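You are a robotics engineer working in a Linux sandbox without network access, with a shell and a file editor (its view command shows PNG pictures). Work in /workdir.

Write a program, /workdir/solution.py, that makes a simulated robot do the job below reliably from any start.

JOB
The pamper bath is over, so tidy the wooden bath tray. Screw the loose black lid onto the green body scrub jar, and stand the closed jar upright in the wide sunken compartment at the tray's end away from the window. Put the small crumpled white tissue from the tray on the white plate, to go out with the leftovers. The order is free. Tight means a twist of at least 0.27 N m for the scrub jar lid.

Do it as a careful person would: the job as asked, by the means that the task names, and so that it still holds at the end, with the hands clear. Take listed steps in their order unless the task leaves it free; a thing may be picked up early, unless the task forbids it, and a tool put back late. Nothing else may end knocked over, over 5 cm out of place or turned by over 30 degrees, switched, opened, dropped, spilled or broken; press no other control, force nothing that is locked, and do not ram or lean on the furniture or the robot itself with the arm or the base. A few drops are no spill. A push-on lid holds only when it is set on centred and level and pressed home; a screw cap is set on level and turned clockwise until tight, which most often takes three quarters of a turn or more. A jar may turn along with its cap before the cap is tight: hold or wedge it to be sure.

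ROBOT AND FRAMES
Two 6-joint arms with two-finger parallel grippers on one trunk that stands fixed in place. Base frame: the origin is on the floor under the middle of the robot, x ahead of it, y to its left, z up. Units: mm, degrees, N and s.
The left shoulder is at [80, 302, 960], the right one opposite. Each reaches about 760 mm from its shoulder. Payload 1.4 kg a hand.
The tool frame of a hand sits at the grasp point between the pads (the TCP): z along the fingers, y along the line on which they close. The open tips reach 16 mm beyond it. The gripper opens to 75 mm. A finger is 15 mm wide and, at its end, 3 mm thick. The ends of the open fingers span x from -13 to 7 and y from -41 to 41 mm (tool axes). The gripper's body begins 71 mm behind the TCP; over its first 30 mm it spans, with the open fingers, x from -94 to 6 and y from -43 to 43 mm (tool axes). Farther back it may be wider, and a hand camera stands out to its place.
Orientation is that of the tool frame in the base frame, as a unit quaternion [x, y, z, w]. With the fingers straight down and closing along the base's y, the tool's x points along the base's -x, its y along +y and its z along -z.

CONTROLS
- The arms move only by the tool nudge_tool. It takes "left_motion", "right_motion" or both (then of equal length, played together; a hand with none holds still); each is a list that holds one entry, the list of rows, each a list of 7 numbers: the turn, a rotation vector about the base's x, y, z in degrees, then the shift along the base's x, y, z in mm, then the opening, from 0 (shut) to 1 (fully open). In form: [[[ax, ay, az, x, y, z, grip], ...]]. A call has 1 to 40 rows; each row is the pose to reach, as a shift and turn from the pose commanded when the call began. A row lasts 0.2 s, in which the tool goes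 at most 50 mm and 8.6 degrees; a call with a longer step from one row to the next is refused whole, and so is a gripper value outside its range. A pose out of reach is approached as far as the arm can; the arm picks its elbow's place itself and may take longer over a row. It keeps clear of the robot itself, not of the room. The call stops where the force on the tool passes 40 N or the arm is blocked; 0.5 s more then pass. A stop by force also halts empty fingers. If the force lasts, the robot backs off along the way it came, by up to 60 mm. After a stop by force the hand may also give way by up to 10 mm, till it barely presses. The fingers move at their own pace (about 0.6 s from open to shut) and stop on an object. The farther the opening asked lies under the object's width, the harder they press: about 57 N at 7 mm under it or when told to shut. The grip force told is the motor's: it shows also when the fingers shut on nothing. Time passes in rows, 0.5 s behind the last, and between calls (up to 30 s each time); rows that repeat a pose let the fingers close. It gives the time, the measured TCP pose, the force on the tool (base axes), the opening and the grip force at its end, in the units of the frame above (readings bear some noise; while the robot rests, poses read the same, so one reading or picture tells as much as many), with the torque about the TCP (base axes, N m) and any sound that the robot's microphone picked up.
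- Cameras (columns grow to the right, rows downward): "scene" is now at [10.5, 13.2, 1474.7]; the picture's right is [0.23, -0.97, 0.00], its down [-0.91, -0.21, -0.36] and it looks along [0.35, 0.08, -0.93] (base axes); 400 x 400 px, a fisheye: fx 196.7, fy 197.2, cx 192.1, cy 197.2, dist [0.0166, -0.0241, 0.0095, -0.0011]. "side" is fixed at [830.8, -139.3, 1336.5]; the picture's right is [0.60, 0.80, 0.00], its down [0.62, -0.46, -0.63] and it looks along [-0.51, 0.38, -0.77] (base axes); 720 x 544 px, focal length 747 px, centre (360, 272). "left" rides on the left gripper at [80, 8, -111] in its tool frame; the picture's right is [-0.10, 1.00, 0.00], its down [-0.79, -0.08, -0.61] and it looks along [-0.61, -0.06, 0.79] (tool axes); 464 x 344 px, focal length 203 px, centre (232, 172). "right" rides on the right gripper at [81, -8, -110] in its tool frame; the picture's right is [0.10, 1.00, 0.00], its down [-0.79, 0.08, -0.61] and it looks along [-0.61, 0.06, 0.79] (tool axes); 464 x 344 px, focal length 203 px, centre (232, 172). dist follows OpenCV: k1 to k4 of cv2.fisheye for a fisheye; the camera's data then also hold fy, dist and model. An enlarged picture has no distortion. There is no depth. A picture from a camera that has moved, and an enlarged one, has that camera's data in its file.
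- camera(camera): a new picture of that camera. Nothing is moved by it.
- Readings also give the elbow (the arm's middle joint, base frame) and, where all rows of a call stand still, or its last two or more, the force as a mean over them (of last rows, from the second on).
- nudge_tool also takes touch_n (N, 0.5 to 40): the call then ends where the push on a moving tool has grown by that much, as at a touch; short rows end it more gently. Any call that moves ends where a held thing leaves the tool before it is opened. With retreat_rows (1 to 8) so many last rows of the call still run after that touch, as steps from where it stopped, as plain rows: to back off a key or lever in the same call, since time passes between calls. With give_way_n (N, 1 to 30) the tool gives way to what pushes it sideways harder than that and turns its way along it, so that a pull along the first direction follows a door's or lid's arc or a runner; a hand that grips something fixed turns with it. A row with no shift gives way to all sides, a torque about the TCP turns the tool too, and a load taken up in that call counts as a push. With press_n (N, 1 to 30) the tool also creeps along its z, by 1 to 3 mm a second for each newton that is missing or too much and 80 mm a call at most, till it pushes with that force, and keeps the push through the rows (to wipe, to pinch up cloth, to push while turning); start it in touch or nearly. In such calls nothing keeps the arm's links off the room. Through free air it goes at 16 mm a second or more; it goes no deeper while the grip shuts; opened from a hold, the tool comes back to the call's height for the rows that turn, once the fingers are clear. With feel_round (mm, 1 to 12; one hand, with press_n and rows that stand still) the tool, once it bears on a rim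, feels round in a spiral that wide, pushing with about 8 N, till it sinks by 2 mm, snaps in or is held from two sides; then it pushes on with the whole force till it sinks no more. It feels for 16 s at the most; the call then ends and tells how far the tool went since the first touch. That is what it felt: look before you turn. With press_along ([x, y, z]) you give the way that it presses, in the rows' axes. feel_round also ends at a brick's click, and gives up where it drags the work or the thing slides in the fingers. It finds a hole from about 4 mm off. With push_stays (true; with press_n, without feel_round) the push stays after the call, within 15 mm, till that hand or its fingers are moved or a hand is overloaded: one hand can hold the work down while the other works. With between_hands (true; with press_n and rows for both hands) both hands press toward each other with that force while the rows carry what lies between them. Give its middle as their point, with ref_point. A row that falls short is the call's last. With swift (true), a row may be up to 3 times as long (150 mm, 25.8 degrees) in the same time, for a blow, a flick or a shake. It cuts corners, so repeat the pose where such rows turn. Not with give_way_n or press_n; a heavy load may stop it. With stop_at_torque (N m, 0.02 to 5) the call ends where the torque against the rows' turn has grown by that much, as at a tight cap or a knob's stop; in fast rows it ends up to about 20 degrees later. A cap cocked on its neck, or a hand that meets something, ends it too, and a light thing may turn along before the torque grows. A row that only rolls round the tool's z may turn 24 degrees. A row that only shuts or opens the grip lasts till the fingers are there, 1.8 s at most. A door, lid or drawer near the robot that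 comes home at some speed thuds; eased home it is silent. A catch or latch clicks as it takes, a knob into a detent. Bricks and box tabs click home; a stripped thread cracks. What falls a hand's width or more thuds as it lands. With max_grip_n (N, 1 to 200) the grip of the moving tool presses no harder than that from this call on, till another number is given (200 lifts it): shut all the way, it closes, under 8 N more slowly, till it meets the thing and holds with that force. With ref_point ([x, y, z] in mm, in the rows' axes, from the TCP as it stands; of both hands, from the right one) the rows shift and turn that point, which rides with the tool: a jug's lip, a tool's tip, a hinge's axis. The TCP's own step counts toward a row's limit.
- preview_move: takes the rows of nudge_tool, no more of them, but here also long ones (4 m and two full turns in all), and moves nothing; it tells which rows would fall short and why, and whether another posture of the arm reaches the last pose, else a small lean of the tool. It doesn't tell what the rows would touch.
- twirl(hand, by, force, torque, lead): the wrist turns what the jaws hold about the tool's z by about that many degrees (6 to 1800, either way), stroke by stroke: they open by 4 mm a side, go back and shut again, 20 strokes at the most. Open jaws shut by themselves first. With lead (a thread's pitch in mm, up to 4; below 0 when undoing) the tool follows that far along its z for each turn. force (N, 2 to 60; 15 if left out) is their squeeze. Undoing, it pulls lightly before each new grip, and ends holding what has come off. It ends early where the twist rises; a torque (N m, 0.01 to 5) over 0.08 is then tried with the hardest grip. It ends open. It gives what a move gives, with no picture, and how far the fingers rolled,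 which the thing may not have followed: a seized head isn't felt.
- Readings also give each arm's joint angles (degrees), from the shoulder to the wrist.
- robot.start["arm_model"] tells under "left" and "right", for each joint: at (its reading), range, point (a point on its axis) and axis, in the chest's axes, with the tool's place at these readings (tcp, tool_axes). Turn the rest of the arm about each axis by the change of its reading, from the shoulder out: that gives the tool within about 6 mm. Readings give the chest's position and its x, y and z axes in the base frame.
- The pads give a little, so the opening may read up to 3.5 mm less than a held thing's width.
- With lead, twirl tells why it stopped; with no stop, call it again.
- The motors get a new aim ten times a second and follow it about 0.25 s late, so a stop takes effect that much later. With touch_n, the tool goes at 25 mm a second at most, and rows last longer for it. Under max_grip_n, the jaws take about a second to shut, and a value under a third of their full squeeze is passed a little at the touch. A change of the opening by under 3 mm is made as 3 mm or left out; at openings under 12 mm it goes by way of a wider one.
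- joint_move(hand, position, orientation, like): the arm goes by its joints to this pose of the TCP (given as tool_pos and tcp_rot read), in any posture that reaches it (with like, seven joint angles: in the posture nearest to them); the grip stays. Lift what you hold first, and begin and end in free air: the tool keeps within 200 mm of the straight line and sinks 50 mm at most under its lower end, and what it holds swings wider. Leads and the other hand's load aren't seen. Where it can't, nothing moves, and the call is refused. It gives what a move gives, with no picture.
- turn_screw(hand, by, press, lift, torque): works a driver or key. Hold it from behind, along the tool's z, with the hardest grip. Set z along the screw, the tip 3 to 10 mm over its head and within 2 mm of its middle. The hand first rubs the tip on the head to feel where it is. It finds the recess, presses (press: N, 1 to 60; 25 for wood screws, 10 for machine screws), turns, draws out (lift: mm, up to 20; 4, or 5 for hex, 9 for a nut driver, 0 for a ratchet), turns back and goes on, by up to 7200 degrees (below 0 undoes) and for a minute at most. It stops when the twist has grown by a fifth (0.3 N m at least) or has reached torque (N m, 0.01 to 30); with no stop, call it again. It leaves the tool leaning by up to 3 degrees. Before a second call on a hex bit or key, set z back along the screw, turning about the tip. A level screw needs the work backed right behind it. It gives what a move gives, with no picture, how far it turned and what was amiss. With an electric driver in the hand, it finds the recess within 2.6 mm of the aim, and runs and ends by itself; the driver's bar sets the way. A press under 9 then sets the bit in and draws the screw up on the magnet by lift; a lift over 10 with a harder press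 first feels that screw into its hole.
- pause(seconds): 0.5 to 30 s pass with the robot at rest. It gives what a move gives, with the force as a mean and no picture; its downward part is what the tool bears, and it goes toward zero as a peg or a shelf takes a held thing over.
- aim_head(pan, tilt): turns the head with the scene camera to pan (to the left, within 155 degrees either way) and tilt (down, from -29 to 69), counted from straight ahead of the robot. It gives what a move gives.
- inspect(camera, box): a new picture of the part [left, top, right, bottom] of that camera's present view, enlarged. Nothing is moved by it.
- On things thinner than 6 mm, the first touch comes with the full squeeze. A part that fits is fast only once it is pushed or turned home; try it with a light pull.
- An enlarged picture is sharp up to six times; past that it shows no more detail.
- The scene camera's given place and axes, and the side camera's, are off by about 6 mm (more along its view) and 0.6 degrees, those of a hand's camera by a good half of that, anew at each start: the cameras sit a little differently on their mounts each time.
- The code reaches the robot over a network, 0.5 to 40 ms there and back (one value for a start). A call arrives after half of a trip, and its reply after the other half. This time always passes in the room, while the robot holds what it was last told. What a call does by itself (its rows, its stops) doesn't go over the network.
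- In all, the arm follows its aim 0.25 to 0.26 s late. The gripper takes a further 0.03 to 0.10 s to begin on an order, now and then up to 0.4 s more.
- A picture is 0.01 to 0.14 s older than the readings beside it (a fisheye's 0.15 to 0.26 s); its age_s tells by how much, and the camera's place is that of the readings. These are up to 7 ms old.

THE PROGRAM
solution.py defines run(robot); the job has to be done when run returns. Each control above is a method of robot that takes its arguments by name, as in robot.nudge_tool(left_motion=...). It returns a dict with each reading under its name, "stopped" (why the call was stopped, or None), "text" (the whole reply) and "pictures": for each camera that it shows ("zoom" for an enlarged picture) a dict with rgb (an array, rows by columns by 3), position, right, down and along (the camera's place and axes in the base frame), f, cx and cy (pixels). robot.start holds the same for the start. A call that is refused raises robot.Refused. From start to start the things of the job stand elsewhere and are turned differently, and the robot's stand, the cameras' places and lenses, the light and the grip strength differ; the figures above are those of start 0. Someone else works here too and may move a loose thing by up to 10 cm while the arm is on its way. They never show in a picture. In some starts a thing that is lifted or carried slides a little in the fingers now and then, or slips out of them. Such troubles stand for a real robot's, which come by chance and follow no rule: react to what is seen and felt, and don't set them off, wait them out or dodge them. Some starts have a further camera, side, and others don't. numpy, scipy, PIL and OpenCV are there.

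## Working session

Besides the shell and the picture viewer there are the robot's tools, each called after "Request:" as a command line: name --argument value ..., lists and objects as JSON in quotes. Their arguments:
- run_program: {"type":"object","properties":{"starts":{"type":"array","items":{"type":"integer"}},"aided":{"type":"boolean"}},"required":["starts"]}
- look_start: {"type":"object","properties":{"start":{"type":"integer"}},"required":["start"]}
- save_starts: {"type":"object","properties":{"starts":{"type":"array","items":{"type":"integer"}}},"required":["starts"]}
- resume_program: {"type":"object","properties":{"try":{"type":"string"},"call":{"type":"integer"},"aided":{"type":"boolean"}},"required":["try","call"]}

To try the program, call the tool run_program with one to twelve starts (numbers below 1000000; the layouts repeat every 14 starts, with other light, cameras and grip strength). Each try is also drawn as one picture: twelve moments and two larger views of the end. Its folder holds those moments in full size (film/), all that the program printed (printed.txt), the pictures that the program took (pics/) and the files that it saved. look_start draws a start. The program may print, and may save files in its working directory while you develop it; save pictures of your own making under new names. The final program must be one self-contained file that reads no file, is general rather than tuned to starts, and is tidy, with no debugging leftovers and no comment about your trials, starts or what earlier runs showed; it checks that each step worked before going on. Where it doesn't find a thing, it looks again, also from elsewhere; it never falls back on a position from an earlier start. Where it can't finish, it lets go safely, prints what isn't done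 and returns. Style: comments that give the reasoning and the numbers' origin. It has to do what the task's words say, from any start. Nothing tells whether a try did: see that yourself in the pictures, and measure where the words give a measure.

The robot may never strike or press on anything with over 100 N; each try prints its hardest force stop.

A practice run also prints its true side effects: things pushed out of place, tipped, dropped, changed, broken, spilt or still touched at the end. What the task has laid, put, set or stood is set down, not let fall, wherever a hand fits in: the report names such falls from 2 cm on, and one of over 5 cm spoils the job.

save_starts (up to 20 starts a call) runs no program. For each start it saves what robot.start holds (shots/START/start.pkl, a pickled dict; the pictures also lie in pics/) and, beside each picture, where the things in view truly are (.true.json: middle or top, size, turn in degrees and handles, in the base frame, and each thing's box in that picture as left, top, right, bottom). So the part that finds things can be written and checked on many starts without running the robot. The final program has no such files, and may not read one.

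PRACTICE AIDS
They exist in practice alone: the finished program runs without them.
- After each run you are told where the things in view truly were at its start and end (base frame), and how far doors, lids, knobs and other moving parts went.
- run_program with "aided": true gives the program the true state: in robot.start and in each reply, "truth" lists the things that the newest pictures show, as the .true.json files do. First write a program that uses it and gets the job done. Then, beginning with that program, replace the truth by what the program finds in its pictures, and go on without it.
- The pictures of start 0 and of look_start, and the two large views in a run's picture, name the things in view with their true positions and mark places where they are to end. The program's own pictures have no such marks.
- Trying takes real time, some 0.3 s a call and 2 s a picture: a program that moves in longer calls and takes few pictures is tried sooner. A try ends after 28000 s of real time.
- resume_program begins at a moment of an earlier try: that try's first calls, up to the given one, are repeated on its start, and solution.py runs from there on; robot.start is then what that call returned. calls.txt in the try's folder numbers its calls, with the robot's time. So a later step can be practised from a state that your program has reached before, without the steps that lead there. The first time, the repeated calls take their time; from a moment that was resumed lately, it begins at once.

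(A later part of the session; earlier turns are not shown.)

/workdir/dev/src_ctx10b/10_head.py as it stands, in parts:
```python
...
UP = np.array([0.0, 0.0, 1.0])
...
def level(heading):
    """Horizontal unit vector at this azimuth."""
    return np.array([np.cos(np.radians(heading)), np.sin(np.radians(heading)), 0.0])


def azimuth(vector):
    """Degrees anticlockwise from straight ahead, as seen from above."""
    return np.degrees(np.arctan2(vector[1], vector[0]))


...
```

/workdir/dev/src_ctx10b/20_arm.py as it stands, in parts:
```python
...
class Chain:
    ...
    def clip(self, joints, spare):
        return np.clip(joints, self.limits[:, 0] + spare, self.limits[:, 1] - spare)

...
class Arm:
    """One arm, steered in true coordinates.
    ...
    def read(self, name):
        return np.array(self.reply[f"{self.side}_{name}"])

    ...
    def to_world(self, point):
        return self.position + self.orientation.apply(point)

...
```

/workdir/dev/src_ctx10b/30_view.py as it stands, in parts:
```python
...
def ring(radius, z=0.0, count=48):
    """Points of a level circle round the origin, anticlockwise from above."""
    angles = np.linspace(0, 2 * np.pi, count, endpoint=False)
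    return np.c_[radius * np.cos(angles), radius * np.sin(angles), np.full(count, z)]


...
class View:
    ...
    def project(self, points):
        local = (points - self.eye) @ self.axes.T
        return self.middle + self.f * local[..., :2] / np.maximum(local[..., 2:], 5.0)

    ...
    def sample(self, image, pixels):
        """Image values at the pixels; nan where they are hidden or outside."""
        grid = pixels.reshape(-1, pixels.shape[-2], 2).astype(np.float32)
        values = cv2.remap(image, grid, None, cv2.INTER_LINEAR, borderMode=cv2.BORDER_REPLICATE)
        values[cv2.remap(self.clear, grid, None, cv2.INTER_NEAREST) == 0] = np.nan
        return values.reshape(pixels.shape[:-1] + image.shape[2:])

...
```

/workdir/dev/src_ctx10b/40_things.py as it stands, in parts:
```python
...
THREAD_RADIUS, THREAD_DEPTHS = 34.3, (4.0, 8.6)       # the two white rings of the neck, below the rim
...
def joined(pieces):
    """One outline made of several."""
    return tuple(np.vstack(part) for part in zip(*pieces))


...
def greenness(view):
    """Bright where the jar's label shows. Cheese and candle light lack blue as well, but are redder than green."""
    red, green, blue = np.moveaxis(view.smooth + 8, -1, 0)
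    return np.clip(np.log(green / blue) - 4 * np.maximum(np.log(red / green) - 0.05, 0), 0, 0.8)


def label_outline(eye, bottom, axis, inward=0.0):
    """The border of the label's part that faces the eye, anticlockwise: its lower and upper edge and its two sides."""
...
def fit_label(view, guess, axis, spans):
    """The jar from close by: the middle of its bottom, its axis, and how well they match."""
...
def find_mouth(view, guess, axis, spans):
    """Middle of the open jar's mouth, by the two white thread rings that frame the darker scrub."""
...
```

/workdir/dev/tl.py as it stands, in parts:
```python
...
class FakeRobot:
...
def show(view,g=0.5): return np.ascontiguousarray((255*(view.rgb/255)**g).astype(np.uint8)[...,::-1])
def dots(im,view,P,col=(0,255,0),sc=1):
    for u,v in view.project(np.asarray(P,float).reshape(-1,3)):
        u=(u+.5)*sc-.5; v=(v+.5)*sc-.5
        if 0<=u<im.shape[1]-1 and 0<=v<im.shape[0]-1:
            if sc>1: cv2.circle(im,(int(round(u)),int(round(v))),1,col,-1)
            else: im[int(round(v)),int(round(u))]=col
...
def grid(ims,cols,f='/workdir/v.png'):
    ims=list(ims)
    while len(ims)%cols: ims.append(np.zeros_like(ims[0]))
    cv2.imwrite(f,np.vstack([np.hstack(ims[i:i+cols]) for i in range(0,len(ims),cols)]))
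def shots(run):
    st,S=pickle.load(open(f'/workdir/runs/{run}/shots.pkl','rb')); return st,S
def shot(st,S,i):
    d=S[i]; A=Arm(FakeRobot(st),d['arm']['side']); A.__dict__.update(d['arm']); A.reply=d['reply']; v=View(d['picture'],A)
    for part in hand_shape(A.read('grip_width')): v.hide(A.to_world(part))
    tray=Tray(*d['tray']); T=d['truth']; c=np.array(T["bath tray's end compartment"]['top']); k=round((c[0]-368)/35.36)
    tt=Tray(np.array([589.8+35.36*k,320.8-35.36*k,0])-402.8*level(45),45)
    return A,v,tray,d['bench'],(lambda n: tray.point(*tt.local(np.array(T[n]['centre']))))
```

```bash
cd /workdir; sed -n 1,60p runs/060_start7005/calls.txt | cut -c1-100 | awk '{printf "%s %s %s; ", $1,$2,$4}'; echo; ls runs/060_start7005/pics | head -40 | tr '\n' ' '; echo; grep -h " h-\?[0-9]* | " runs/05[29]_start*/printed.txt runs/049*/printed.txt | sed 's/The lid.*//' | awk -F'|' '{s="";for(i=NF-7;i<NF;i++) s=s $i "|"; print s}'
```

```text
1 0.1 inspect; 2 2.9 nudge_tool; 3 3.0 inspect; 4 5.6 nudge_tool; 5 7.0 aim_head; 6 7.0 inspect; 7 13.8 nudge_tool; 8 13.8 camera; 9 16.9 nudge_tool; 10 16.9 camera; 11 17.0 inspect; 12 34.4 nudge_tool; 13 36.2 nudge_tool; 14 36.2 inspect; 15 37.8 nudge_tool; 16 39.4 nudge_tool; 17 40.9 nudge_tool; 18 43.1 nudge_tool; 19 44.7 nudge_tool; 20 46.5 nudge_tool; 21 47.6 nudge_tool; 22 49.5 nudge_tool; 23 49.6 inspect; 24 53.7 nudge_tool; 25 53.7 camera; 26 53.8 inspect; 27 55.5 nudge_tool; 28 58.1 nudge_tool; 29 60.2 nudge_tool; 30 61.6 nudge_tool; 31 63.6 nudge_tool; 32 67.0 nudge_tool; 33 68.7 nudge_tool; 34 70.3 nudge_tool; 35 70.3 camera; 36 70.4 inspect; 37 87.2 nudge_tool; 38 89.2 nudge_tool; 39 89.2 inspect; 40 93.0 nudge_tool; 41 94.3 nudge_tool; 42 95.2 nudge_tool; 43 97.6 nudge_tool; 44 103.0 nudge_tool; 45 103.9 nudge_tool;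 46 107.3 nudge_tool; 47 109.2 nudge_tool; 48 113.8 nudge_tool; 49 114.8 aim_head; 50 114.9 inspect; 51 121.3 nudge_tool; 52 121.3 camera; 53 124.3 nudge_tool; 54 124.4 camera; 55 124.5 inspect; 56 140.3 nudge_tool; 57 142.3 nudge_tool; 58 142.3 camera; 59 142.4 inspect; 60 145.4 nudge_tool; 
000_left.json 000_left.png 000_right.json 000_right.png 000_scene.json 000_scene.png 000_side.json 000_side.png 001_zoom.json 001_zoom.png 003_zoom.json 003_zoom.png 007_zoom.json 007_zoom.png 010_left.json 010_left.png 012_left.json 012_left.png 013_zoom.json 013_zoom.png 017_zoom.json 017_zoom.png 028_zoom.json 028_zoom.png 031_left.json 031_left.png 032_zoom.json 032_zoom.png 043_left.json 043_left.png 044_zoom.json 044_zoom.png 048_zoom.json 048_zoom.png 062_zoom.json 062_zoom.png 065_left.json 065_left.png 067_left.json 067_left.png 
 0.37 -0.18 h-25 | 0.31 -0.23 h-28 | 0.50 -0.33 h-31 | 0.50 -0.37 h-35 | 0.54 -0.35 h-38 | 0.53 -0.37 h-41 | 0.70 -0.49 h-43 |
 0.40 -0.20 h-1 | 0.45 -0.26 h-3 | 0.47 -0.32 h-6 | 0.50 -0.36 h-9 | 0.55 -0.34 h-12 | 0.54 -0.40 h-15 | 0.71 -0.53 h-18 |
 0.38 -0.25 h-16 | 0.43 -0.29 h-18 | 0.52 -0.29 h-21 | 0.59 -0.37 h-24 | 0.60 -0.39 h-28 | 0.52 -0.35 h-31 | 0.78 -0.54 h-33 |
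 0.14 -0.07 h19 | 0.35 -0.19 h11 | 0.40 -0.24 h8 | 0.47 -0.24 h6 | 0.48 -0.32 h3 | 0.53 -0.37 h0 | 0.61 -0.41 h-3 |
 0.48 -0.24 h-3 | 0.48 -0.30 h-5 | 0.56 -0.32 h-8 | 0.59 -0.37 h-11 | 0.58 -0.40 h-13 | 0.58 -0.39 h-16 | 0.80 -0.52 h-18 |
 0.41 -0.26 h-20 | 0.46 -0.29 h-23 | 0.44 -0.26 h-26 | 0.51 -0.27 h-29 | 0.59 -0.35 h-32 | 0.55 -0.36 h-35 | 0.64 -0.46 h-38 |
 0.28 -0.13 h-29 | 0.36 -0.17 h-32 | 0.42 -0.23 h-35 | 0.43 -0.32 h-38 | 0.48 -0.34 h-41 | 0.54 -0.38 h-43 | 0.61 -0.41 h-47 |
 0.31 -0.13 h-27 | 0.39 -0.14 h-29 | 0.42 -0.22 h-32 | 0.43 -0.26 h-35 | 0.49 -0.37 h-38 | 0.61 -0.34 h-41 | 0.62 -0.39 h-45 |
 0.33 -0.20 h-28 | 0.36 -0.24 h-31 | 0.52 -0.27 h-34 | 0.48 -0.34 h-38 | 0.53 -0.38 h-41 | 0.48 -0.38 h-45 | 0.81 -0.64 h-46 |
 0.47 -0.29 h-16 | 0.49 -0.25 h-19 | 0.53 -0.32 h-22 | 0.50 -0.30 h-25 | 0.59 -0.37 h-27 | 0.57 -0.35 h-31 | 0.86 -0.65 h-32 |
 0.18 -0.08 h-0 | 0.21 -0.08 h-10 | 0.40 -0.19 h-18 | 0.48 -0.30 h-21 | 0.49 -0.28 h-24 | 0.54 -0.35 h-28 | 0.62 -0.40 h-31 |
 0.45 -0.28 h-28 | 0.50 -0.27 h-31 | 0.55 -0.30 h-34 | 0.58 -0.35 h-37 | 0.59 -0.34 h-41 | 0.60 -0.35 h-44 | 0.80 -0.63 h-45 |
 0.40 -0.23 h-5 | 0.39 -0.27 h-8 | 0.45 -0.27 h-10 | 0.52 -0.32 h-13 | 0.57 -0.34 h-16 | 0.58 -0.40 h-19 | 0.61 -0.40 h-21 |
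 0.38 -0.19 h-30 | 0.44 -0.23 h-33 | 0.45 -0.27 h-36 | 0.56 -0.37 h-39 | 0.61 -0.35 h-43 | 0.70 -0.50 h-46 |   [30] c134 stand_jar>swing_jar L [ -5.9  89.7 700.7] h-44 w73.6 |
 0.50 -0.26 h-64 | 0.50 -0.31 h-67 | 0.54 -0.34 h-70 | 0.51 -0.40 h-73 | 0.56 -0.43 h-76 | 1.09 -0.81 h-78 |   [30] c148 stand_jar>swing_jar L [-11.2  87.8 698.8] h-46 w73.4 |
 0.48 -0.25 h-29 | 0.49 -0.34 h-32 | 0.53 -0.36 h-35 | 0.59 -0.41 h-38 | 0.59 -0.37 h-41 | 0.80 -0.61 h-44 |   [28] c124 stand_jar>swing_jar L [-10.8  88.8 699.6] h-45 w73.4 |
 0.41 -0.22 h-29 | 0.41 -0.21 h-32 | 0.54 -0.25 h-35 | 0.52 -0.33 h-38 | 0.54 -0.37 h-42 | 0.62 -0.43 h-45 |   [34] c180 stand_jar>swing_jar L [-10.   87.9 700.9] h-45 w73.6 |
 0.36 -0.22 h38 | 0.45 -0.34 h35 | 0.49 -0.38 h32 | 0.52 -0.43 h29 | 0.56 -0.44 h26 | 0.65 -0.54 h24 |   [27] c132 stand_jar>swing_jar L [ -2.7  89.  697.5] h-45 w73.6 |
 0.42 -0.26 h-37 | 0.42 -0.29 h-40 | 0.51 -0.33 h-43 | 0.56 -0.36 h-46 | 0.55 -0.45 h-49 | 0.67 -0.50 h-52 |   [21] c103 stand_jar>swing_jar L [  1.3  88.3 699.2] h-45 w73.5 |
 0.37 -0.23 h-24 | 0.46 -0.25 h-27 | 0.54 -0.25 h-30 | 0.53 -0.42 h-33 | 0.51 -0.43 h-37 | 0.61 -0.45 h-40 |   [21] c99 stand_jar>swing_jar L [-11.   88.5 700.2] h-45 w73.6 |
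```

View /workdir/runs/060_start7005/film.png

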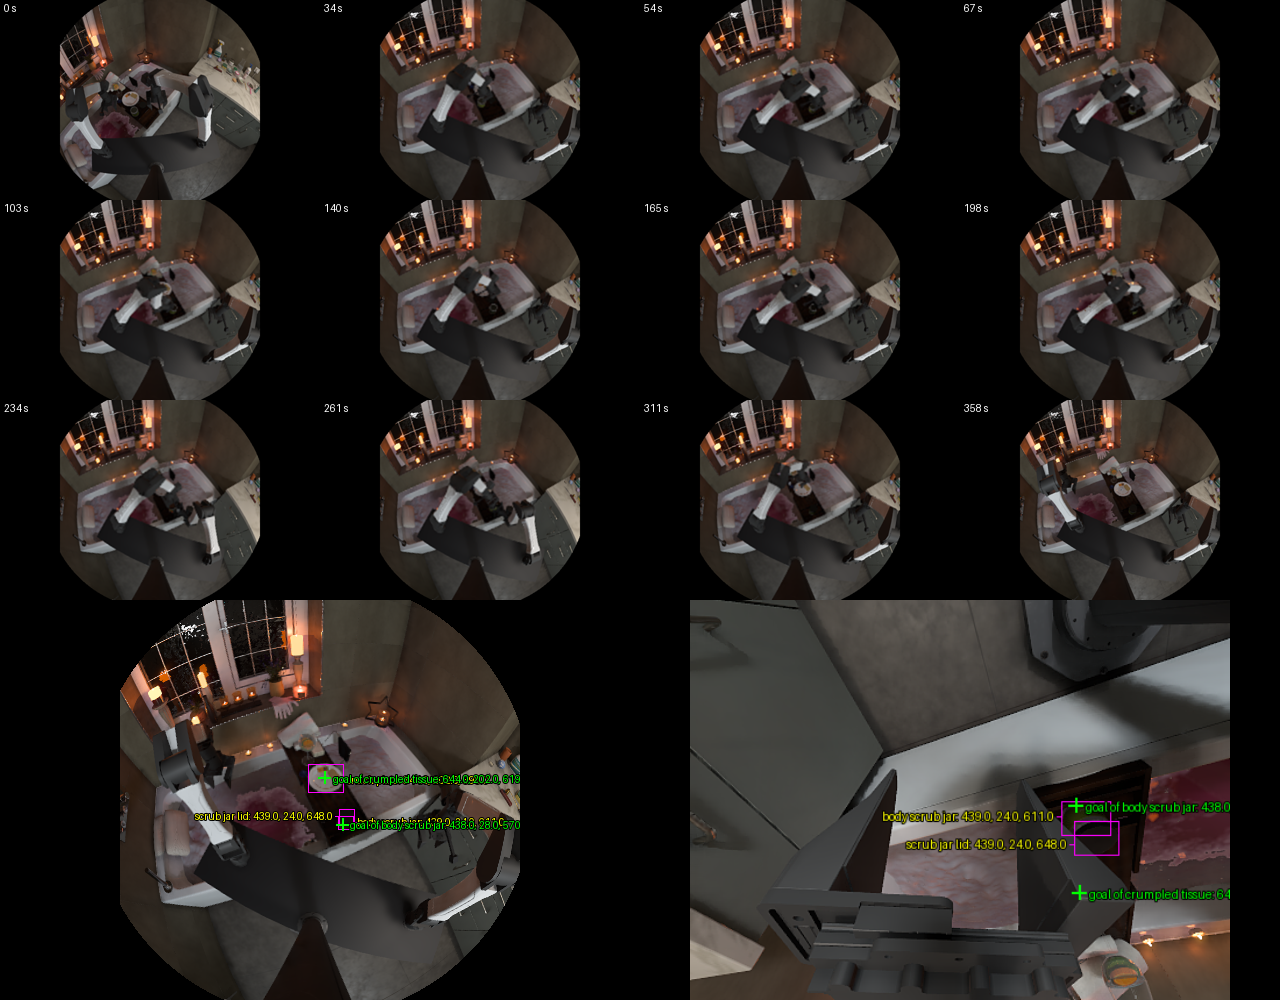

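```bash
cd /workdir; python3 -c "
import cv2,numpy as np
ims=[cv2.imread(f'runs/060_start7005/pics/{n}_zoom.png') for n in ('013','044','048')]
print([i.shape for i in ims])
ims=[cv2.resize((255*(i/255)**.55).astype(np.uint8),(464,344)) for i in ims]
cv2.imwrite('v.png',np.hstack(ims))"; ./build r1
```

```text
[(344, 464, 3), (344, 464, 3), (344, 464, 3)]
1770 solution.py
```

View /workdir/v.png

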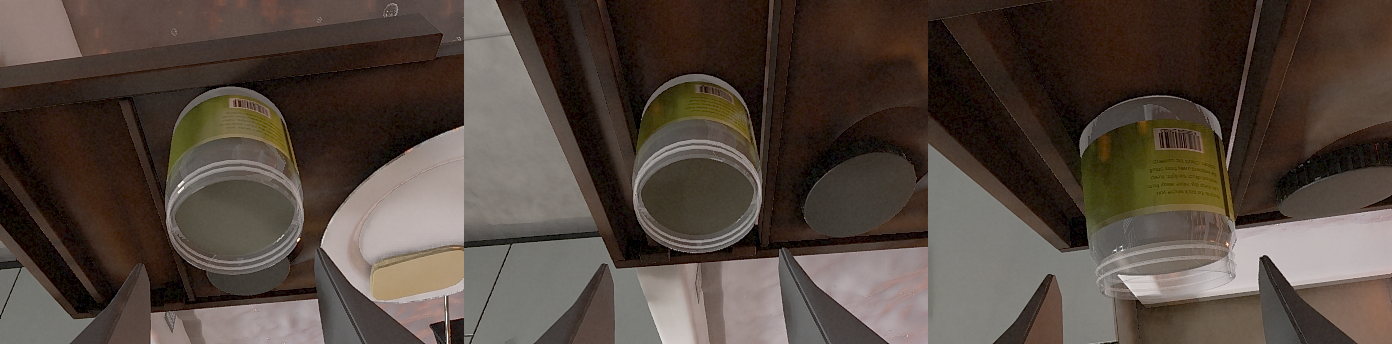

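Request:
run_program --starts '[7005]' --aided true

```text
start 7005: the program ran to its end; ended at 407 s after 182 calls; force stops 0; side effects: none; picture: runs/061_start7005/film.png
truly, at the start (base frame, mm): body scrub jar middle [466.0, 151.0, 629.0], turned 169.0 degrees; bath tray's end compartment top [438.0, 28.0, 570.0], turned -45.0 degrees; crumpled tissue middle [665.0, 365.0, 604.0], turned -15.0 degrees; snack plate middle [643.0, 202.0, 598.0], turned -45.0 degrees; crumpled wrapper middle [631.0, 328.0, 599.0], turned -35.0 degrees; orange slice middle [722.0, 334.0, 733.0], turned -52.0 degrees; wine glass middle [733.0, 345.0, 697.0], turned -45.0 degrees; scrub jar lid middle [552.0, 71.0, 595.0], turned -45.0 degrees; lime slice middle [733.0, 346.0, 721.0], turned -50.0 degrees; orange slice middle [743.0, 355.0, 722.0], turned -44.0 degrees; chocolate bar middle [691.0, 235.0, 604.0], turned -56.0 degrees; bath tray middle [660.0, 250.0, 580.0], turned -45.0 degrees; cheese slice middle [677.0, 165.0, 606.0], turned -33.0 degrees; cheese slice middle [675.0, 165.0, 602.0], turned -38.0 degrees
truly, at the end (base frame, mm): body scrub jar middle [441.0, 24.0, 611.0], turned 77.0 degrees; bath tray's end compartment top [438.0, 28.0, 570.0], turned -45.0 degrees; crumpled tissue middle [633.0, 207.0, 609.0], turned -20.0 degrees; snack plate middle [644.0, 202.0, 598.0], turned -45.0 degrees; scrub jar lid middle [441.0, 24.0, 647.0], turned -44.0 degrees
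truly, parts that move: wire book rest turns from 0 (shut) to 35 (open) degrees: -0 at the start, -0 to -0 on the way, -0 at the end
```

```bash
cd /workdir; sed -n 1,62p runs/061_start7005/printed.txt | cut -c1-190; cat dev/z20.py dev/a2.py
```

```text
/workdir/runs/061_start7005
     find_lid [ 51.5 201.5 602. ] 0.82
     find_tissue [-78.6 492.2 604. ] 0.81
  [0] c8 overlook L [  9.1 191.1 768.3] h-45 w75.1 | jar [-67.5 195.2 629. ] t0 lid [ 49.9 199.4 595. ] t0
     corr [-0.3  0.8 -0.2] [8.3 2.9 2.5] m0.93
  [1] c10 see_jar L [-79.3 197.7 714.5] h-45 w75.1 | jar [-67.5 195.2 629. ] t0 lid [ 49.9 199.4 595. ] t0
     corr [ 0.1 -0.2 -0.4] [-4.3 -1.8  1.1] m0.90
  [2] c11 see_jar L [-81.  193.4 715.6] h-46 w75.1 | jar [-67.5 195.2 629. ] t0 lid [ 49.9 199.4 595. ] t0
     find_jar [-73.  194.7 590.9] [0.6 2.2] 0.53
  [3] c14 take_jar L [-73.9 195.  694.5] h-45 w75.1 | jar [-67.5 195.2 629. ] t0 lid [ 49.9 199.4 595. ] t0
     find_mouth [-71.3 196.5 668.5] 0.61
  [4] c20 lift_jar>see_held_jar L [-72.2 196.6 685.2] h-45 w67.3 | jar [-68.9 193.8 639. ] t0 lid [ 49.9 199.4 595. ] t0
     fit_label dev [-0.1 -0.9 -1.9] [0.9 0.9] 0.84
  [5] c22 stand_jar>swing_jar L [  0.3  89.3 688.7] h-45 w67.3 | jar [  1.8  90.5 641. ] t0 lid [ 49.9 199.4 595. ] t0
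     corr [ 0.7 -0.3  0.5] [-1.9  1.8 -1.1] m0.95
  [6] c23 swing_jar>see_held_jar L [ -2.3  89.2 687.6] h-45 w67.3 | jar [  1.8  90.5 641. ] t0 lid [ 49.9 199.4 595. ] t0
     fit_label dev [ 2.3 -2.5 -9.4] [2.7 1.6] 0.62
  [7] c32 see_jar L [-20.1  84.2 715.8] h-45 w75.1 | jar [ -9.5  86.3 611. ] t0 lid [ 49.9 199.4 595. ] t0
     corr [-0.2 -0.  -0.2] [-0.9 -1.5  0.8] m0.98
  [8] c33 see_jar L [-19.6  82.6 716.5] h-45 w75.1 | jar [ -9.5  86.3 611. ] t0 lid [ 49.9 199.4 595. ] t0
     find_jar [ -2.8  82.4 571.6] [-7.8  2.8] 0.53
  [9] c36 take_jar L [-18.6  85.6 677.1] h-45 w75.1 | jar [ -9.5  86.3 611. ] t0 lid [ 49.9 199.4 595. ] t0
     find_mouth [ -6.3  83.6 643. ] 0.41
Trouble: the jar is not where it was.
     find_plate [ 24.7 364.1 604.8] 0.93
     find_lid [ 52.  201.5 602. ] 0.84
     find_tissue [-78.2 492.1 604. ] 0.80
  [10] c43 overlook L [  7.5 193.6 766.6] h-45 w75.1 | jar [ -9.5  86.3 611. ] t0 lid [ 49.9 199.4 595. ] t0
     corr [-0.3  0.8 -0.3] [8.2 2.8 2. ] m0.95
  [11] c45 see_jar L [-19.   91.5 714.3] h-45 w75.1 | jar [ -9.5  86.3 611. ] t0 lid [ 49.9 199.4 595. ] t0
     corr [ 0.5 -0.5  0.2] [-5.4 -0.  -0.3] m0.95
  [12] c46 see_jar L [-22.8  87.7 714. ] h-45 w75.1 | jar [ -9.5  86.3 611. ] t0 lid [ 49.9 199.4 595. ] t0
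     find_jar [ -0.6  78.4 568.3] [-7.3  4.9] 0.50
  [13] c49 take_jar L [-15.1  86.8 672.1] h-45 w75.1 | jar [ -9.5  86.3 611. ] t0 lid [ 49.9 199.4 595. ] t0
     find_mouth [ -5.   84.8 646.1] 0.41
Trouble: the jar is not where it was.
     find_plate [ 24.2 364.  604.8] 0.93
     find_lid [ 52.  201.8 602. ] 0.83
     find_tissue [-78.3 492.1 604. ] 0.81
  [14] c56 overlook L [  8.9 191.5 769.5] h-45 w75.1 | jar [ -9.5  86.3 611. ] t0 lid [ 49.9 199.4 595. ] t0
     corr [-0.3  0.8 -0.2] [8.  2.2 2.2] m0.95
  [15] c58 see_jar L [-16.6  88.  715.3] h-45 w75.1 | jar [ -9.5  86.3 611. ] t0 lid [ 49.9 199.4 595. ] t0
     corr [ 0.6 -0.4  0.2] [-4.9  0.1 -0.7] m0.98
  [16] c59 see_jar L [-20.1  84.6 714.6] h-45 w75.1 | jar [ -9.5  86.3 611. ] t0 lid [ 49.9 199.4 595. ] t0
     find_jar [ 24.7  86.9 561.7] [-20.7  -1. ] 0.51
  [17] c62 take_jar L [-13.8  83.9 660.6] h-45 w75.1 | jar [ -9.5  86.3 611. ] t0 lid [ 49.9 199.4 595. ] t0
     find_mouth [ -7.8  85.7 637.1] 0.24
Trouble: the jar is not where it was.
     find_plate [ 24.2 364.  604.8] 0.93
     find_lid [ 51.8 201.5 602. ] 0.84
     find_tissue [-78.2 492.1 604. ] 0.81
  [18] c69 overlook L [  7.9 190.2 766.4] h-45 w75.1 | jar [ -9.5  86.3 611. ] t0 lid [ 49.9 199.4 595. ] t0
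     corr [-0.3  0.7 -0.2] [7.4 1.6 1.8] m0.95
  [19] c71 see_jar L [-17.2  88.3 715.4] h-45 w75.1 | jar [ -9.5  86.3 611. ] t0 lid [ 49.9 199.4 595. ] t0
     corr [ 0.5 -0.4  0.2] [-4.6  0.3 -1.3] m0.96
  [20] c72 see_jar L [-20.7  85.2 714.1] h-45 w75.1 | jar [ -9.5  86.3 611. ] t0 lid [ 49.9 199.4 595. ] t0
     find_jar [ -3.9  80.3 571.7] [-6.7  4.2] 0.48
  [21] c75 take_lid L [ 24.2 201.3 672.4] h-45 w75.1 | jar [ -9.5  86.3 611. ] t0 lid [ 49.9 199.4 595. ] t0
     corr [-0.4 -0.1 -0.5] [ 0.9 -0.7  3.2] m0.88
  [22] c76 take_lid>see_lid L [ 25.4 201.4 675.5] h-46 w75.1 | jar [ -9.5  86.3 611. ] t0 lid [ 49.9 199.4 595. ] t0
     fit_lying_lid [ 45.9 200.7 603.2] [-0.   0.2] 0.89
  [23] c78 take_lid>see_lid L [ 17.3 200.  628.9] h-45 w75.1 | jar [ -9.5  86.3 611. ] t0 lid [ 49.9 199.4 595. ] t0
from tl import *
from multiprocessing import Pool
import z18
D=z18.D
def one(k):
    run,i,cap,t,c,g,v,tray=D[k]; t0=time.time()
    (bot,ax,cp),m=find_jar(v,g)
    return np.r_[cap,t,cp,angle(ax),m*100,tray.axes@(bot+41*ax-c),time.time()-t0]
if __name__=='__main__':
  with Pool(2) as p: R=np.array(p.map(one,range(len(D))))
  for cap in (0,1):
    C=R[(R[:,0]==cap)&(R[:,1]<=2)]; print('cap',cap,len(C)); print(np.percentile(C[:,2:],(0,50,100),axis=0))
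  print(R[R[:,1]>2])
  for run in [d.split('/')[-1] for r in ('042','045','049') for d in sorted(glob.glob(f'/workdir/runs/{r}_start*'))]:
    st,S=shots(run)
    for i,s in enumerate(S):
        if s['where']=='take_lid_on_jar':
            A,v,tray,b,tru=shot(st,S,i); l=tru('scrub jar lid')+7*UP
            (top,ax),m=fit_raised_lid(v,l+[2,-3,3],UP); (bot,a2),m2=fit_closed_jar(v,l+[2,-3,3]-85*UP,UP,(16,16,12))
            print(run,i,s['truth']['scrub jar lid']['tilt'],l[2],tray.axes@(top-l),round(angle(ax)),round(m,2),'|',tray.axes@(bot+85*a2-l),round(angle(a2)),round(m2,2))
from tl import *
from a1 import lying
from multiprocessing import Pool
D=lying(sys.argv[1:])
def one(k):
    run,i,c,t,g,v,tray=D[k]; t0=time.time()
    (b,a,cap),m=find_jar(v,g)
    im=show(v); dots(im,v,joined(label_outline(v.eye,b,a))[0]+b); dots(im,v,disc(34.3,b+78*a,a,60)[0],(0,0,255))
    return f"{run} {i} t{t} {tray.axes@(b+41*a-c)} {angle(a):.0f} h{azimuth(a):.0f} cap{cap:d} m{m:.2f} mouth {find_mouth(v,b+82*a,a,(6,6,6))[1]:.2f} {time.time()-t0:.1f}s", cv2.resize(im,(464,344))
if __name__=='__main__':
  with Pool(2) as p: R=p.map(one,range(len(D)))
  for r in R: print(r[0])
  grid([r[1] for r in R[::max(1,len(R)//6)]][:6],3)
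```

```bash
cd /workdir/dev; cat > b8.py <<'E'
from tl import *
run=sys.argv[1]; st,S=shots(run); ims=[]
for i in map(int,sys.argv[2:]):
    A,v,tray,b,tru=shot(st,S,i); c=tru('body scrub jar'); bot=c-41*UP
    A0=Arm(FakeRobot(st),'left'); print(i,'lens',A.lens,'stated',A0.lens,'f',v.f)
    (p,a),m=fit_label(v,bot,UP,(56,56,16)); rim,mm=find_mouth(v,bot+82*UP,UP,(14,14,12))
    print('  label',tray.axes@(p-bot),tray.axes@a*57,round(m,2),'mouth',tray.axes@(rim-bot-82*UP),round(mm,2))
    im=show(v); dots(im,v,joined(label_outline(v.eye,p,a))[0]+p); dots(im,v,np.vstack([rim+ring(THREAD_RADIUS,-d) for d in THREAD_DEPTHS]),(0,0,255))
    g=cv2.cvtColor((greenness(v)*300).clip(0,255).astype(np.uint8),cv2.COLOR_GRAY2BGR); dots(g,v,joined(label_outline(v.eye,p,a))[0]+p)
    ims+=[cv2.resize(x[20:300,100:360],None,fx=1.7,fy=1.7,interpolation=cv2.INTER_CUBIC) for x in (im,g)]
grid(ims,4)
E
python3 b8.py 061_start7005 2 8 12 16
```

```text
2 lens [  85.9    9.  -111.6] stated [  79.1    8.3 -110.5] f 341.0
  label [-0.1 -0.9 -6.8] [ 0.3  2.1 57. ] 0.55 mouth [-4.4  2.3  2.2] 0.53
8 lens [  85.9    9.  -111.6] stated [  79.1    8.3 -110.5] f 341.0
  label [ 3.5 -3.6  1.7] [-7.1  2.8 56.5] 0.45 mouth [-6. -0.  3.] 0.7
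12 lens [  85.9    9.  -111.6] stated [  79.1    8.3 -110.5] f 341.0
  label [ 8.3 -4.4 -7.3] [-7.1  4.7 56.4] 0.41 mouth [-5.5 -0.2  2.8] 0.69
16 lens [  85.9    9.  -111.6] stated [  79.1    8.3 -110.5] f 341.0
  label [ 2.7 -3.3 -5.7] [-3.2  2.2 56.9] 0.34 mouth [-4.9 -0.4  2.2] 0.7
```

View /workdir/v.png

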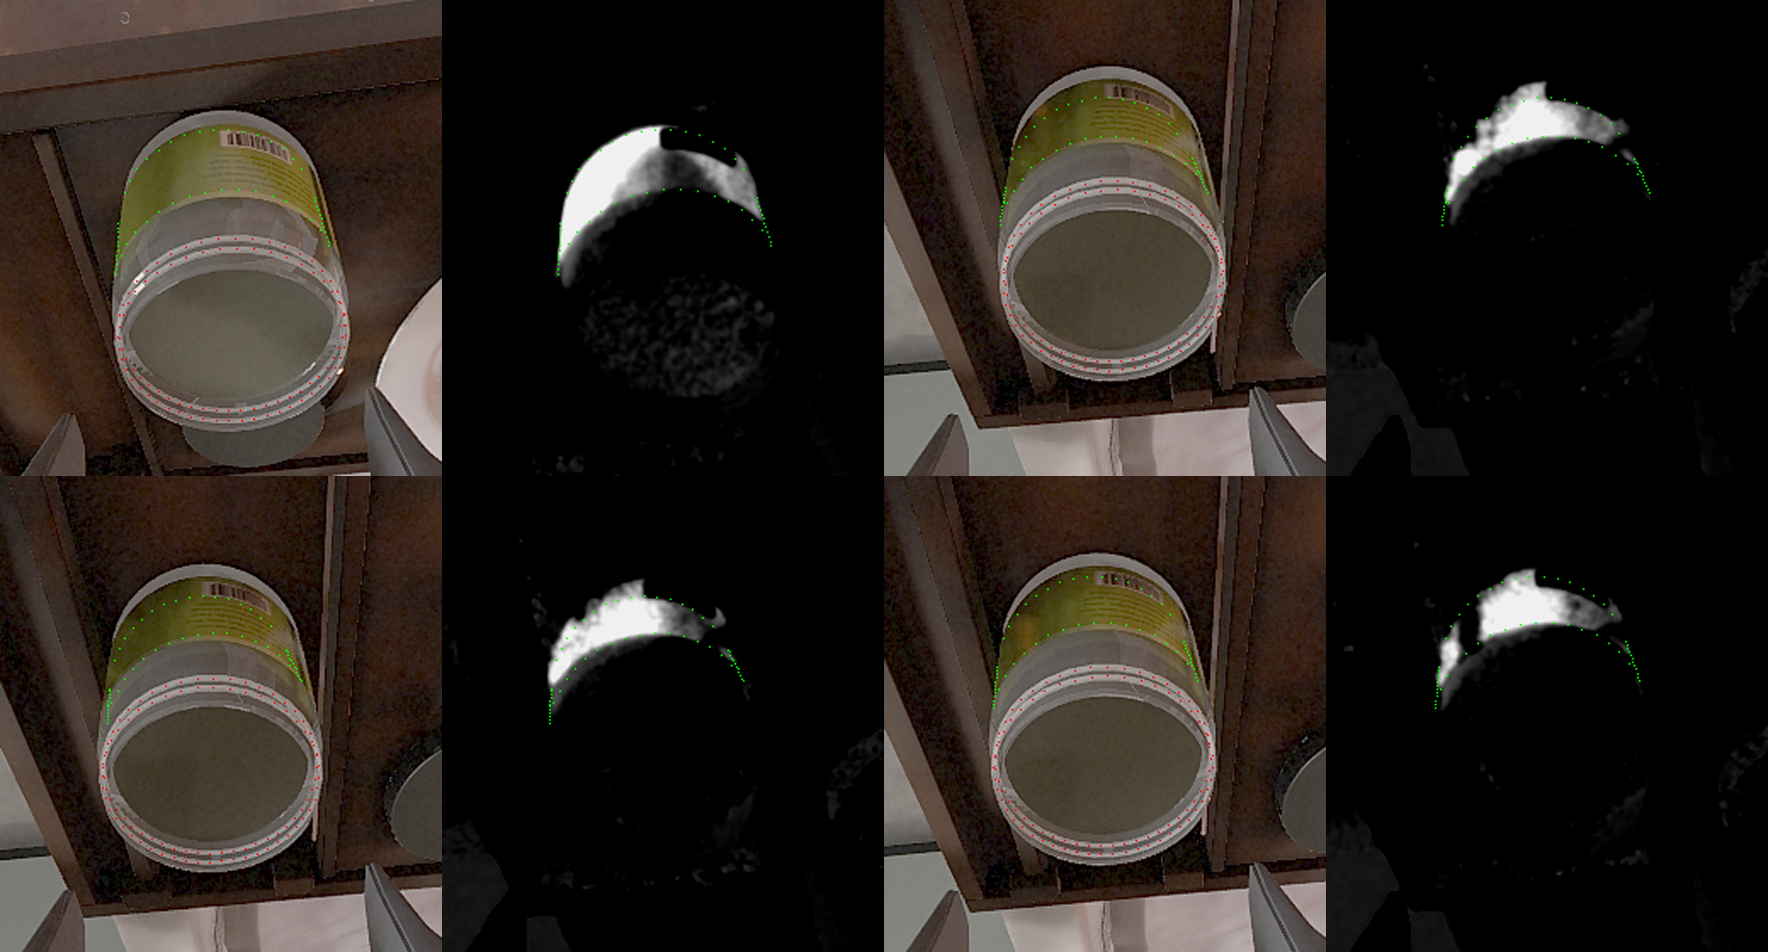

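```bash
cd /workdir/dev; cat z18.py | head -30; cat > b9.py <<'E'
from tl import *
import glob
np.set_printoptions(precision=2)
def col(v,P):
    c=v.sample(v.smooth+8,v.project(P[None]))[0]; c=c[np.isfinite(c).all(1)]
    return c
seen=set()
for d in sorted(glob.glob('/workdir/runs/0[456]?_start*'),reverse=True):
    run=d.split('/')[-1]; s=run.split('start')[1]
    if s in seen or run<'042': continue
    try: st,S=shots(run)
    except Exception: continue
    I=[i for i,x in enumerate(S) if x['where']=='see_jar' and x['picture']['f']>300 and x['truth']['body scrub jar']['tilt']<2 and x['truth']['body scrub jar']['centre'][2]<615]
    if not I: continue
    seen.add(s); A,v,tray,b,tru=shot(st,S,I[0]); bot=tru('body scrub jar')-41*UP
    rim,mm=find_mouth(v,bot+82*UP,UP,(10,10,6)); 
    if mm>.5: bot=rim-82*UP
    f=azimuth(v.eye-bot); P=np.array([bot+37.4*level(f+a)+z*UP for a in range(-55,56,4) for z in range(23,52,3)])
    c=col(v,P); rg=np.log(c[:,0]/c[:,1]); gb=np.log(c[:,1]/c[:,2])
    W=col(v,np.array([bot+r*level(f+a) for a in range(-40,41,5) for r in (45,50,55,60)])); 
    w=A.read('grip_width')/2; F=A.to_world(np.array([[x,sg*(w+y),z] for x in (6,) for y in (2,4,6) for z in (-10,-14,-18,-22,-26) for sg in (-1,1)]))
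    v.clear[:]=1; F=col(v,F); g=v.sample(greenness(v),v.project(P[None]))[0]
    print(run.ljust(16),'label G %3.0f'%np.median(c[:,1]),'rg',np.percentile(rg,(20,50,80)),'gb',np.percentile(gb,(20,50,80)),'| wood rg %.2f gb %.2f'%(np.median(np.log(W[:,0]/W[:,1])),np.median(np.log(W[:,1]/W[:,2]))),'| finger %3.0f rg %.2f gb %.2f'%(np.median(F[:,1]),np.median(np.log(F[:,0]/F[:,1])),np.median(np.log(F[:,1]/F[:,2]))),'| green>.3: %.2f'%(g>.3).mean())
E
python3 b9.py
```

```text
from tl import *
from multiprocessing import Pool
def fit_closed(view, guess, axis, spans, H=86.0, base=True):
    def outline(middle, tilted):
        bottom = middle - 50 * tilted
        (arc, onward), *rest = label_outline(view.eye, bottom, tilted)
        top, round_top = disc(LID_RADIUS, H * tilted, tilted, 40)
        pieces=[(arc, onward), *rest, (arc + (H - LID_HEIGHT + 1 - LABEL[0]) * tilted, onward), (top, -round_top)]
        if base: pieces.append((arc + (2 - LABEL[0]) * tilted, -onward))
        points, ahead = joined(pieces)
        return bottom + points, ahead
    image = 8 * greenness(view) - view.blue
    rough = find_label(view, guess, spans, axis)[0] + 50 * axis
    (middle, axis), match = fit_round(view, image, outline, rough, axis, [np.array([0,0,z]) for z in (-8,0,8)], faint=0.2, rivals=3)
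    return (middle - 50 * axis, axis), match
def load():
    import os
    if os.path.exists('/workdir/dev/jarshots.pkl'): return pickle.load(open('/workdir/dev/jarshots.pkl','rb'))
    out=[]
    for run in [d.split('/')[-1] for r in ('042','045','049') for d in sorted(glob.glob(f'/workdir/runs/{r}_start*'))]:
        st,S=shots(run)
        for i,s in enumerate(S):
            if s['where']=='see_jar' and i and S[i-1]['where']=='see_jar' and s['picture']['f']>250:
                A,v,tray,b,tru=shot(st,S,i); c=tru('body scrub jar'); l=tru('scrub jar lid'); t=s['truth']['body scrub jar']['tilt']; cap=np.linalg.norm(l-c)<48
                if t<80 and not (t>60 and i>22): out.append((run,i,cap,t,c,b['jar'],v,tray))
    pickle.dump(out,open('/workdir/dev/jarshots.pkl','wb')); return out
D=load()
def one(k):
    run,i,cap,t,c,g,v,tray=D[k]
    (bot,ax),m=fit_closed(v,g,UP,(56,56,16),*ARGS)
061_start7005    label G  31 rg [0.1  0.19 0.27] gb [0.52 0.91 1.1 ] | wood rg 0.43 gb 0.19 | finger  29 rg 0.17 gb 0.05 | green>.3: 0.53
059_start41      label G  40 rg [0.02 0.13 0.21] gb [0.63 0.94 1.09] | wood rg 0.41 gb 0.30 | finger  32 rg 0.14 gb 0.14 | green>.3: 0.71
059_start38      label G  34 rg [0.02 0.08 0.24] gb [0.69 0.95 1.09] | wood rg 0.39 gb 0.14 | finger  29 rg 0.11 gb 0.00 | green>.3: 0.65
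059_start29      label G  41 rg [0.06 0.14 0.17] gb [0.49 0.99 1.18] | wood rg 0.40 gb 0.25 | finger  37 rg 0.11 gb 0.04 | green>.3: 0.69
059_start23      label G  42 rg [0.04 0.14 0.22] gb [0.52 1.02 1.19] | wood rg 0.41 gb 0.26 | finger  33 rg 0.12 gb 0.04 | green>.3: 0.69
059_start18      label G  37 rg [0.06 0.13 0.2 ] gb [0.73 1.02 1.21] | wood rg 0.47 gb 0.21 | finger  32 rg 0.12 gb 0.07 | green>.3: 0.74
059_start14      label G  38 rg [0.03 0.15 0.21] gb [0.53 1.02 1.21] | wood rg 0.39 gb 0.30 | finger  31 rg 0.12 gb 0.11 | green>.3: 0.68
052_start44      label G  36 rg [0.02 0.12 0.2 ] gb [0.58 0.88 1.09] | wood rg 0.39 gb 0.29 | finger  29 rg 0.13 gb 0.08 | green>.3: 0.72
052_start43      label G  42 rg [0.01 0.11 0.16] gb [0.57 1.05 1.2 ] | wood rg 0.35 gb 0.25 | finger  36 rg 0.08 gb 0.04 | green>.3: 0.78
052_start42      label G  37 rg [0.02 0.11 0.19] gb [0.53 0.96 1.12] | wood rg 0.37 gb 0.23 | finger  35 rg 0.09 gb 0.03 | green>.3: 0.70
052_start40      label G  36 rg [0.04 0.13 0.18] gb [0.56 0.94 1.15] | wood rg 0.44 gb 0.26 | finger  35 rg 0.08 gb 0.06 | green>.3: 0.74
052_start39      label G  42 rg [0.08 0.14 0.28] gb [0.65 1.   1.21] | wood rg 0.50 gb 0.23 | finger  37 rg 0.14 gb 0.03 | green>.3: 0.61
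052_start37      label G  37 rg [-0.02  0.07  0.18] gb [0.48 0.91 1.14] | wood rg 0.35 gb 0.18 | finger  30 rg 0.05 gb -0.01 | green>.3: 0.74
049_start36      label G  46 rg [0.08 0.16 0.25] gb [0.64 0.98 1.21] | wood rg 0.50 gb 0.28 | finger  42 rg 0.15 gb 0.03 | green>.3: 0.61
049_start35      label G  29 rg [0.09 0.19 0.25] gb [0.45 0.85 1.06] | wood rg 0.44 gb 0.26 | finger  28 rg 0.14 gb 0.10 | green>.3: 0.46
049_start33      label G  40 rg [-0.02  0.04  0.16] gb [0.58 0.99 1.17] | wood rg 0.37 gb 0.22 | finger  36 rg 0.03 gb 0.01 | green>.3: 0.76
049_start32      label G  31 rg [-0.01  0.05  0.19] gb [0.66 0.89 1.09] | wood rg 0.31 gb 0.15 | finger  27 rg 0.08 gb 0.01 | green>.3: 0.74
049_start31      label G  41 rg [0.03 0.1  0.2 ] gb [0.76 1.02 1.15] | wood rg 0.45 gb 0.23 | finger  35 rg 0.11 gb 0.03 | green>.3: 0.74
049_start30      label G  44 rg [-0.14 -0.05  0.05] gb [0.6  0.91 1.1 ] | wood rg 0.26 gb 0.25 | finger  37 rg -0.07 gb 0.01 | green>.3: 0.91
049_start28      label G  35 rg [0.08 0.19 0.22] gb [0.52 1.   1.17] | wood rg 0.41 gb 0.26 | finger  30 rg 0.15 gb 0.08 | green>.3: 0.62
045_start27      label G  42 rg [0.04 0.17 0.23] gb [0.61 0.89 1.15] | wood rg 0.43 gb 0.28 | finger  32 rg 0.17 gb 0.10 | green>.3: 0.64
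045_start26      label G  39 rg [0.09 0.18 0.23] gb [0.53 0.98 1.17] | wood rg 0.47 gb 0.23 | finger  37 rg 0.12 gb 0.06 | green>.3: 0.64
045_start25      label G  38 rg [0.07 0.14 0.26] gb [0.61 0.99 1.2 ] | wood rg 0.47 gb 0.25 | finger  33 rg 0.15 gb 0.08 | green>.3: 0.60
045_start24      label G  37 rg [-0.07 -0.01  0.13] gb [0.68 0.94 1.06] | wood rg 0.35 gb 0.18 | finger  32 rg 0.02 gb -0.03 | green>.3: 0.82
045_start17      label G  36 rg [0.03 0.12 0.21] gb [0.77 0.99 1.12] | wood rg 0.40 gb 0.19 | finger  30 rg 0.13 gb 0.05 | green>.3: 0.75
045_start15      label G  38 rg [0.09 0.16 0.19] gb [0.52 1.02 1.2 ] | wood rg 0.42 gb 0.27 | finger  34 rg 0.15 gb 0.08 | green>.3: 0.65
044_start20      label G  34 rg [0.08 0.17 0.22] gb [0.69 1.01 1.19] | wood rg 0.42 gb 0.21 | finger  33 rg 0.11 gb 0.06 | green>.3: 0.67
044_start19      label G  34 rg [0.11 0.19 0.27] gb [0.54 0.92 1.12] | wood rg 0.44 gb 0.20 | finger  35 rg 0.12 gb 0.04 | green>.3: 0.52
044_start13      label G  38 rg [0.   0.12 0.2 ] gb [0.61 0.88 1.09] | wood rg 0.40 gb 0.28 | finger  29 rg 0.10 gb 0.08 | green>.3: 0.73
042_start21      label G  30 rg [0.05 0.15 0.2 ] gb [0.46 0.91 1.11] | wood rg 0.40 gb 0.27 | finger  29 rg 0.11 gb 0.08 | green>.3: 0.66
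042_start16      label G  37 rg [-0.04  0.05  0.16] gb [0.58 0.9  1.06] | wood rg 0.32 gb 0.23 | finger  30 rg 0.06 gb 0.04 | green>.3: 0.79
042_start12      label G  33 rg [0.07 0.16 0.21] gb [0.56 0.95 1.17] | wood rg 0.43 gb 0.21 | finger  34 rg 0.12 gb 0.05 | green>.3: 0.68
042_start10      label G  43 rg [-0.01  0.05  0.17] gb [0.75 1.05 1.14] | wood rg 0.43 gb 0.25 | finger  39 rg 0.09 gb -0.01 | green>.3: 0.79
```

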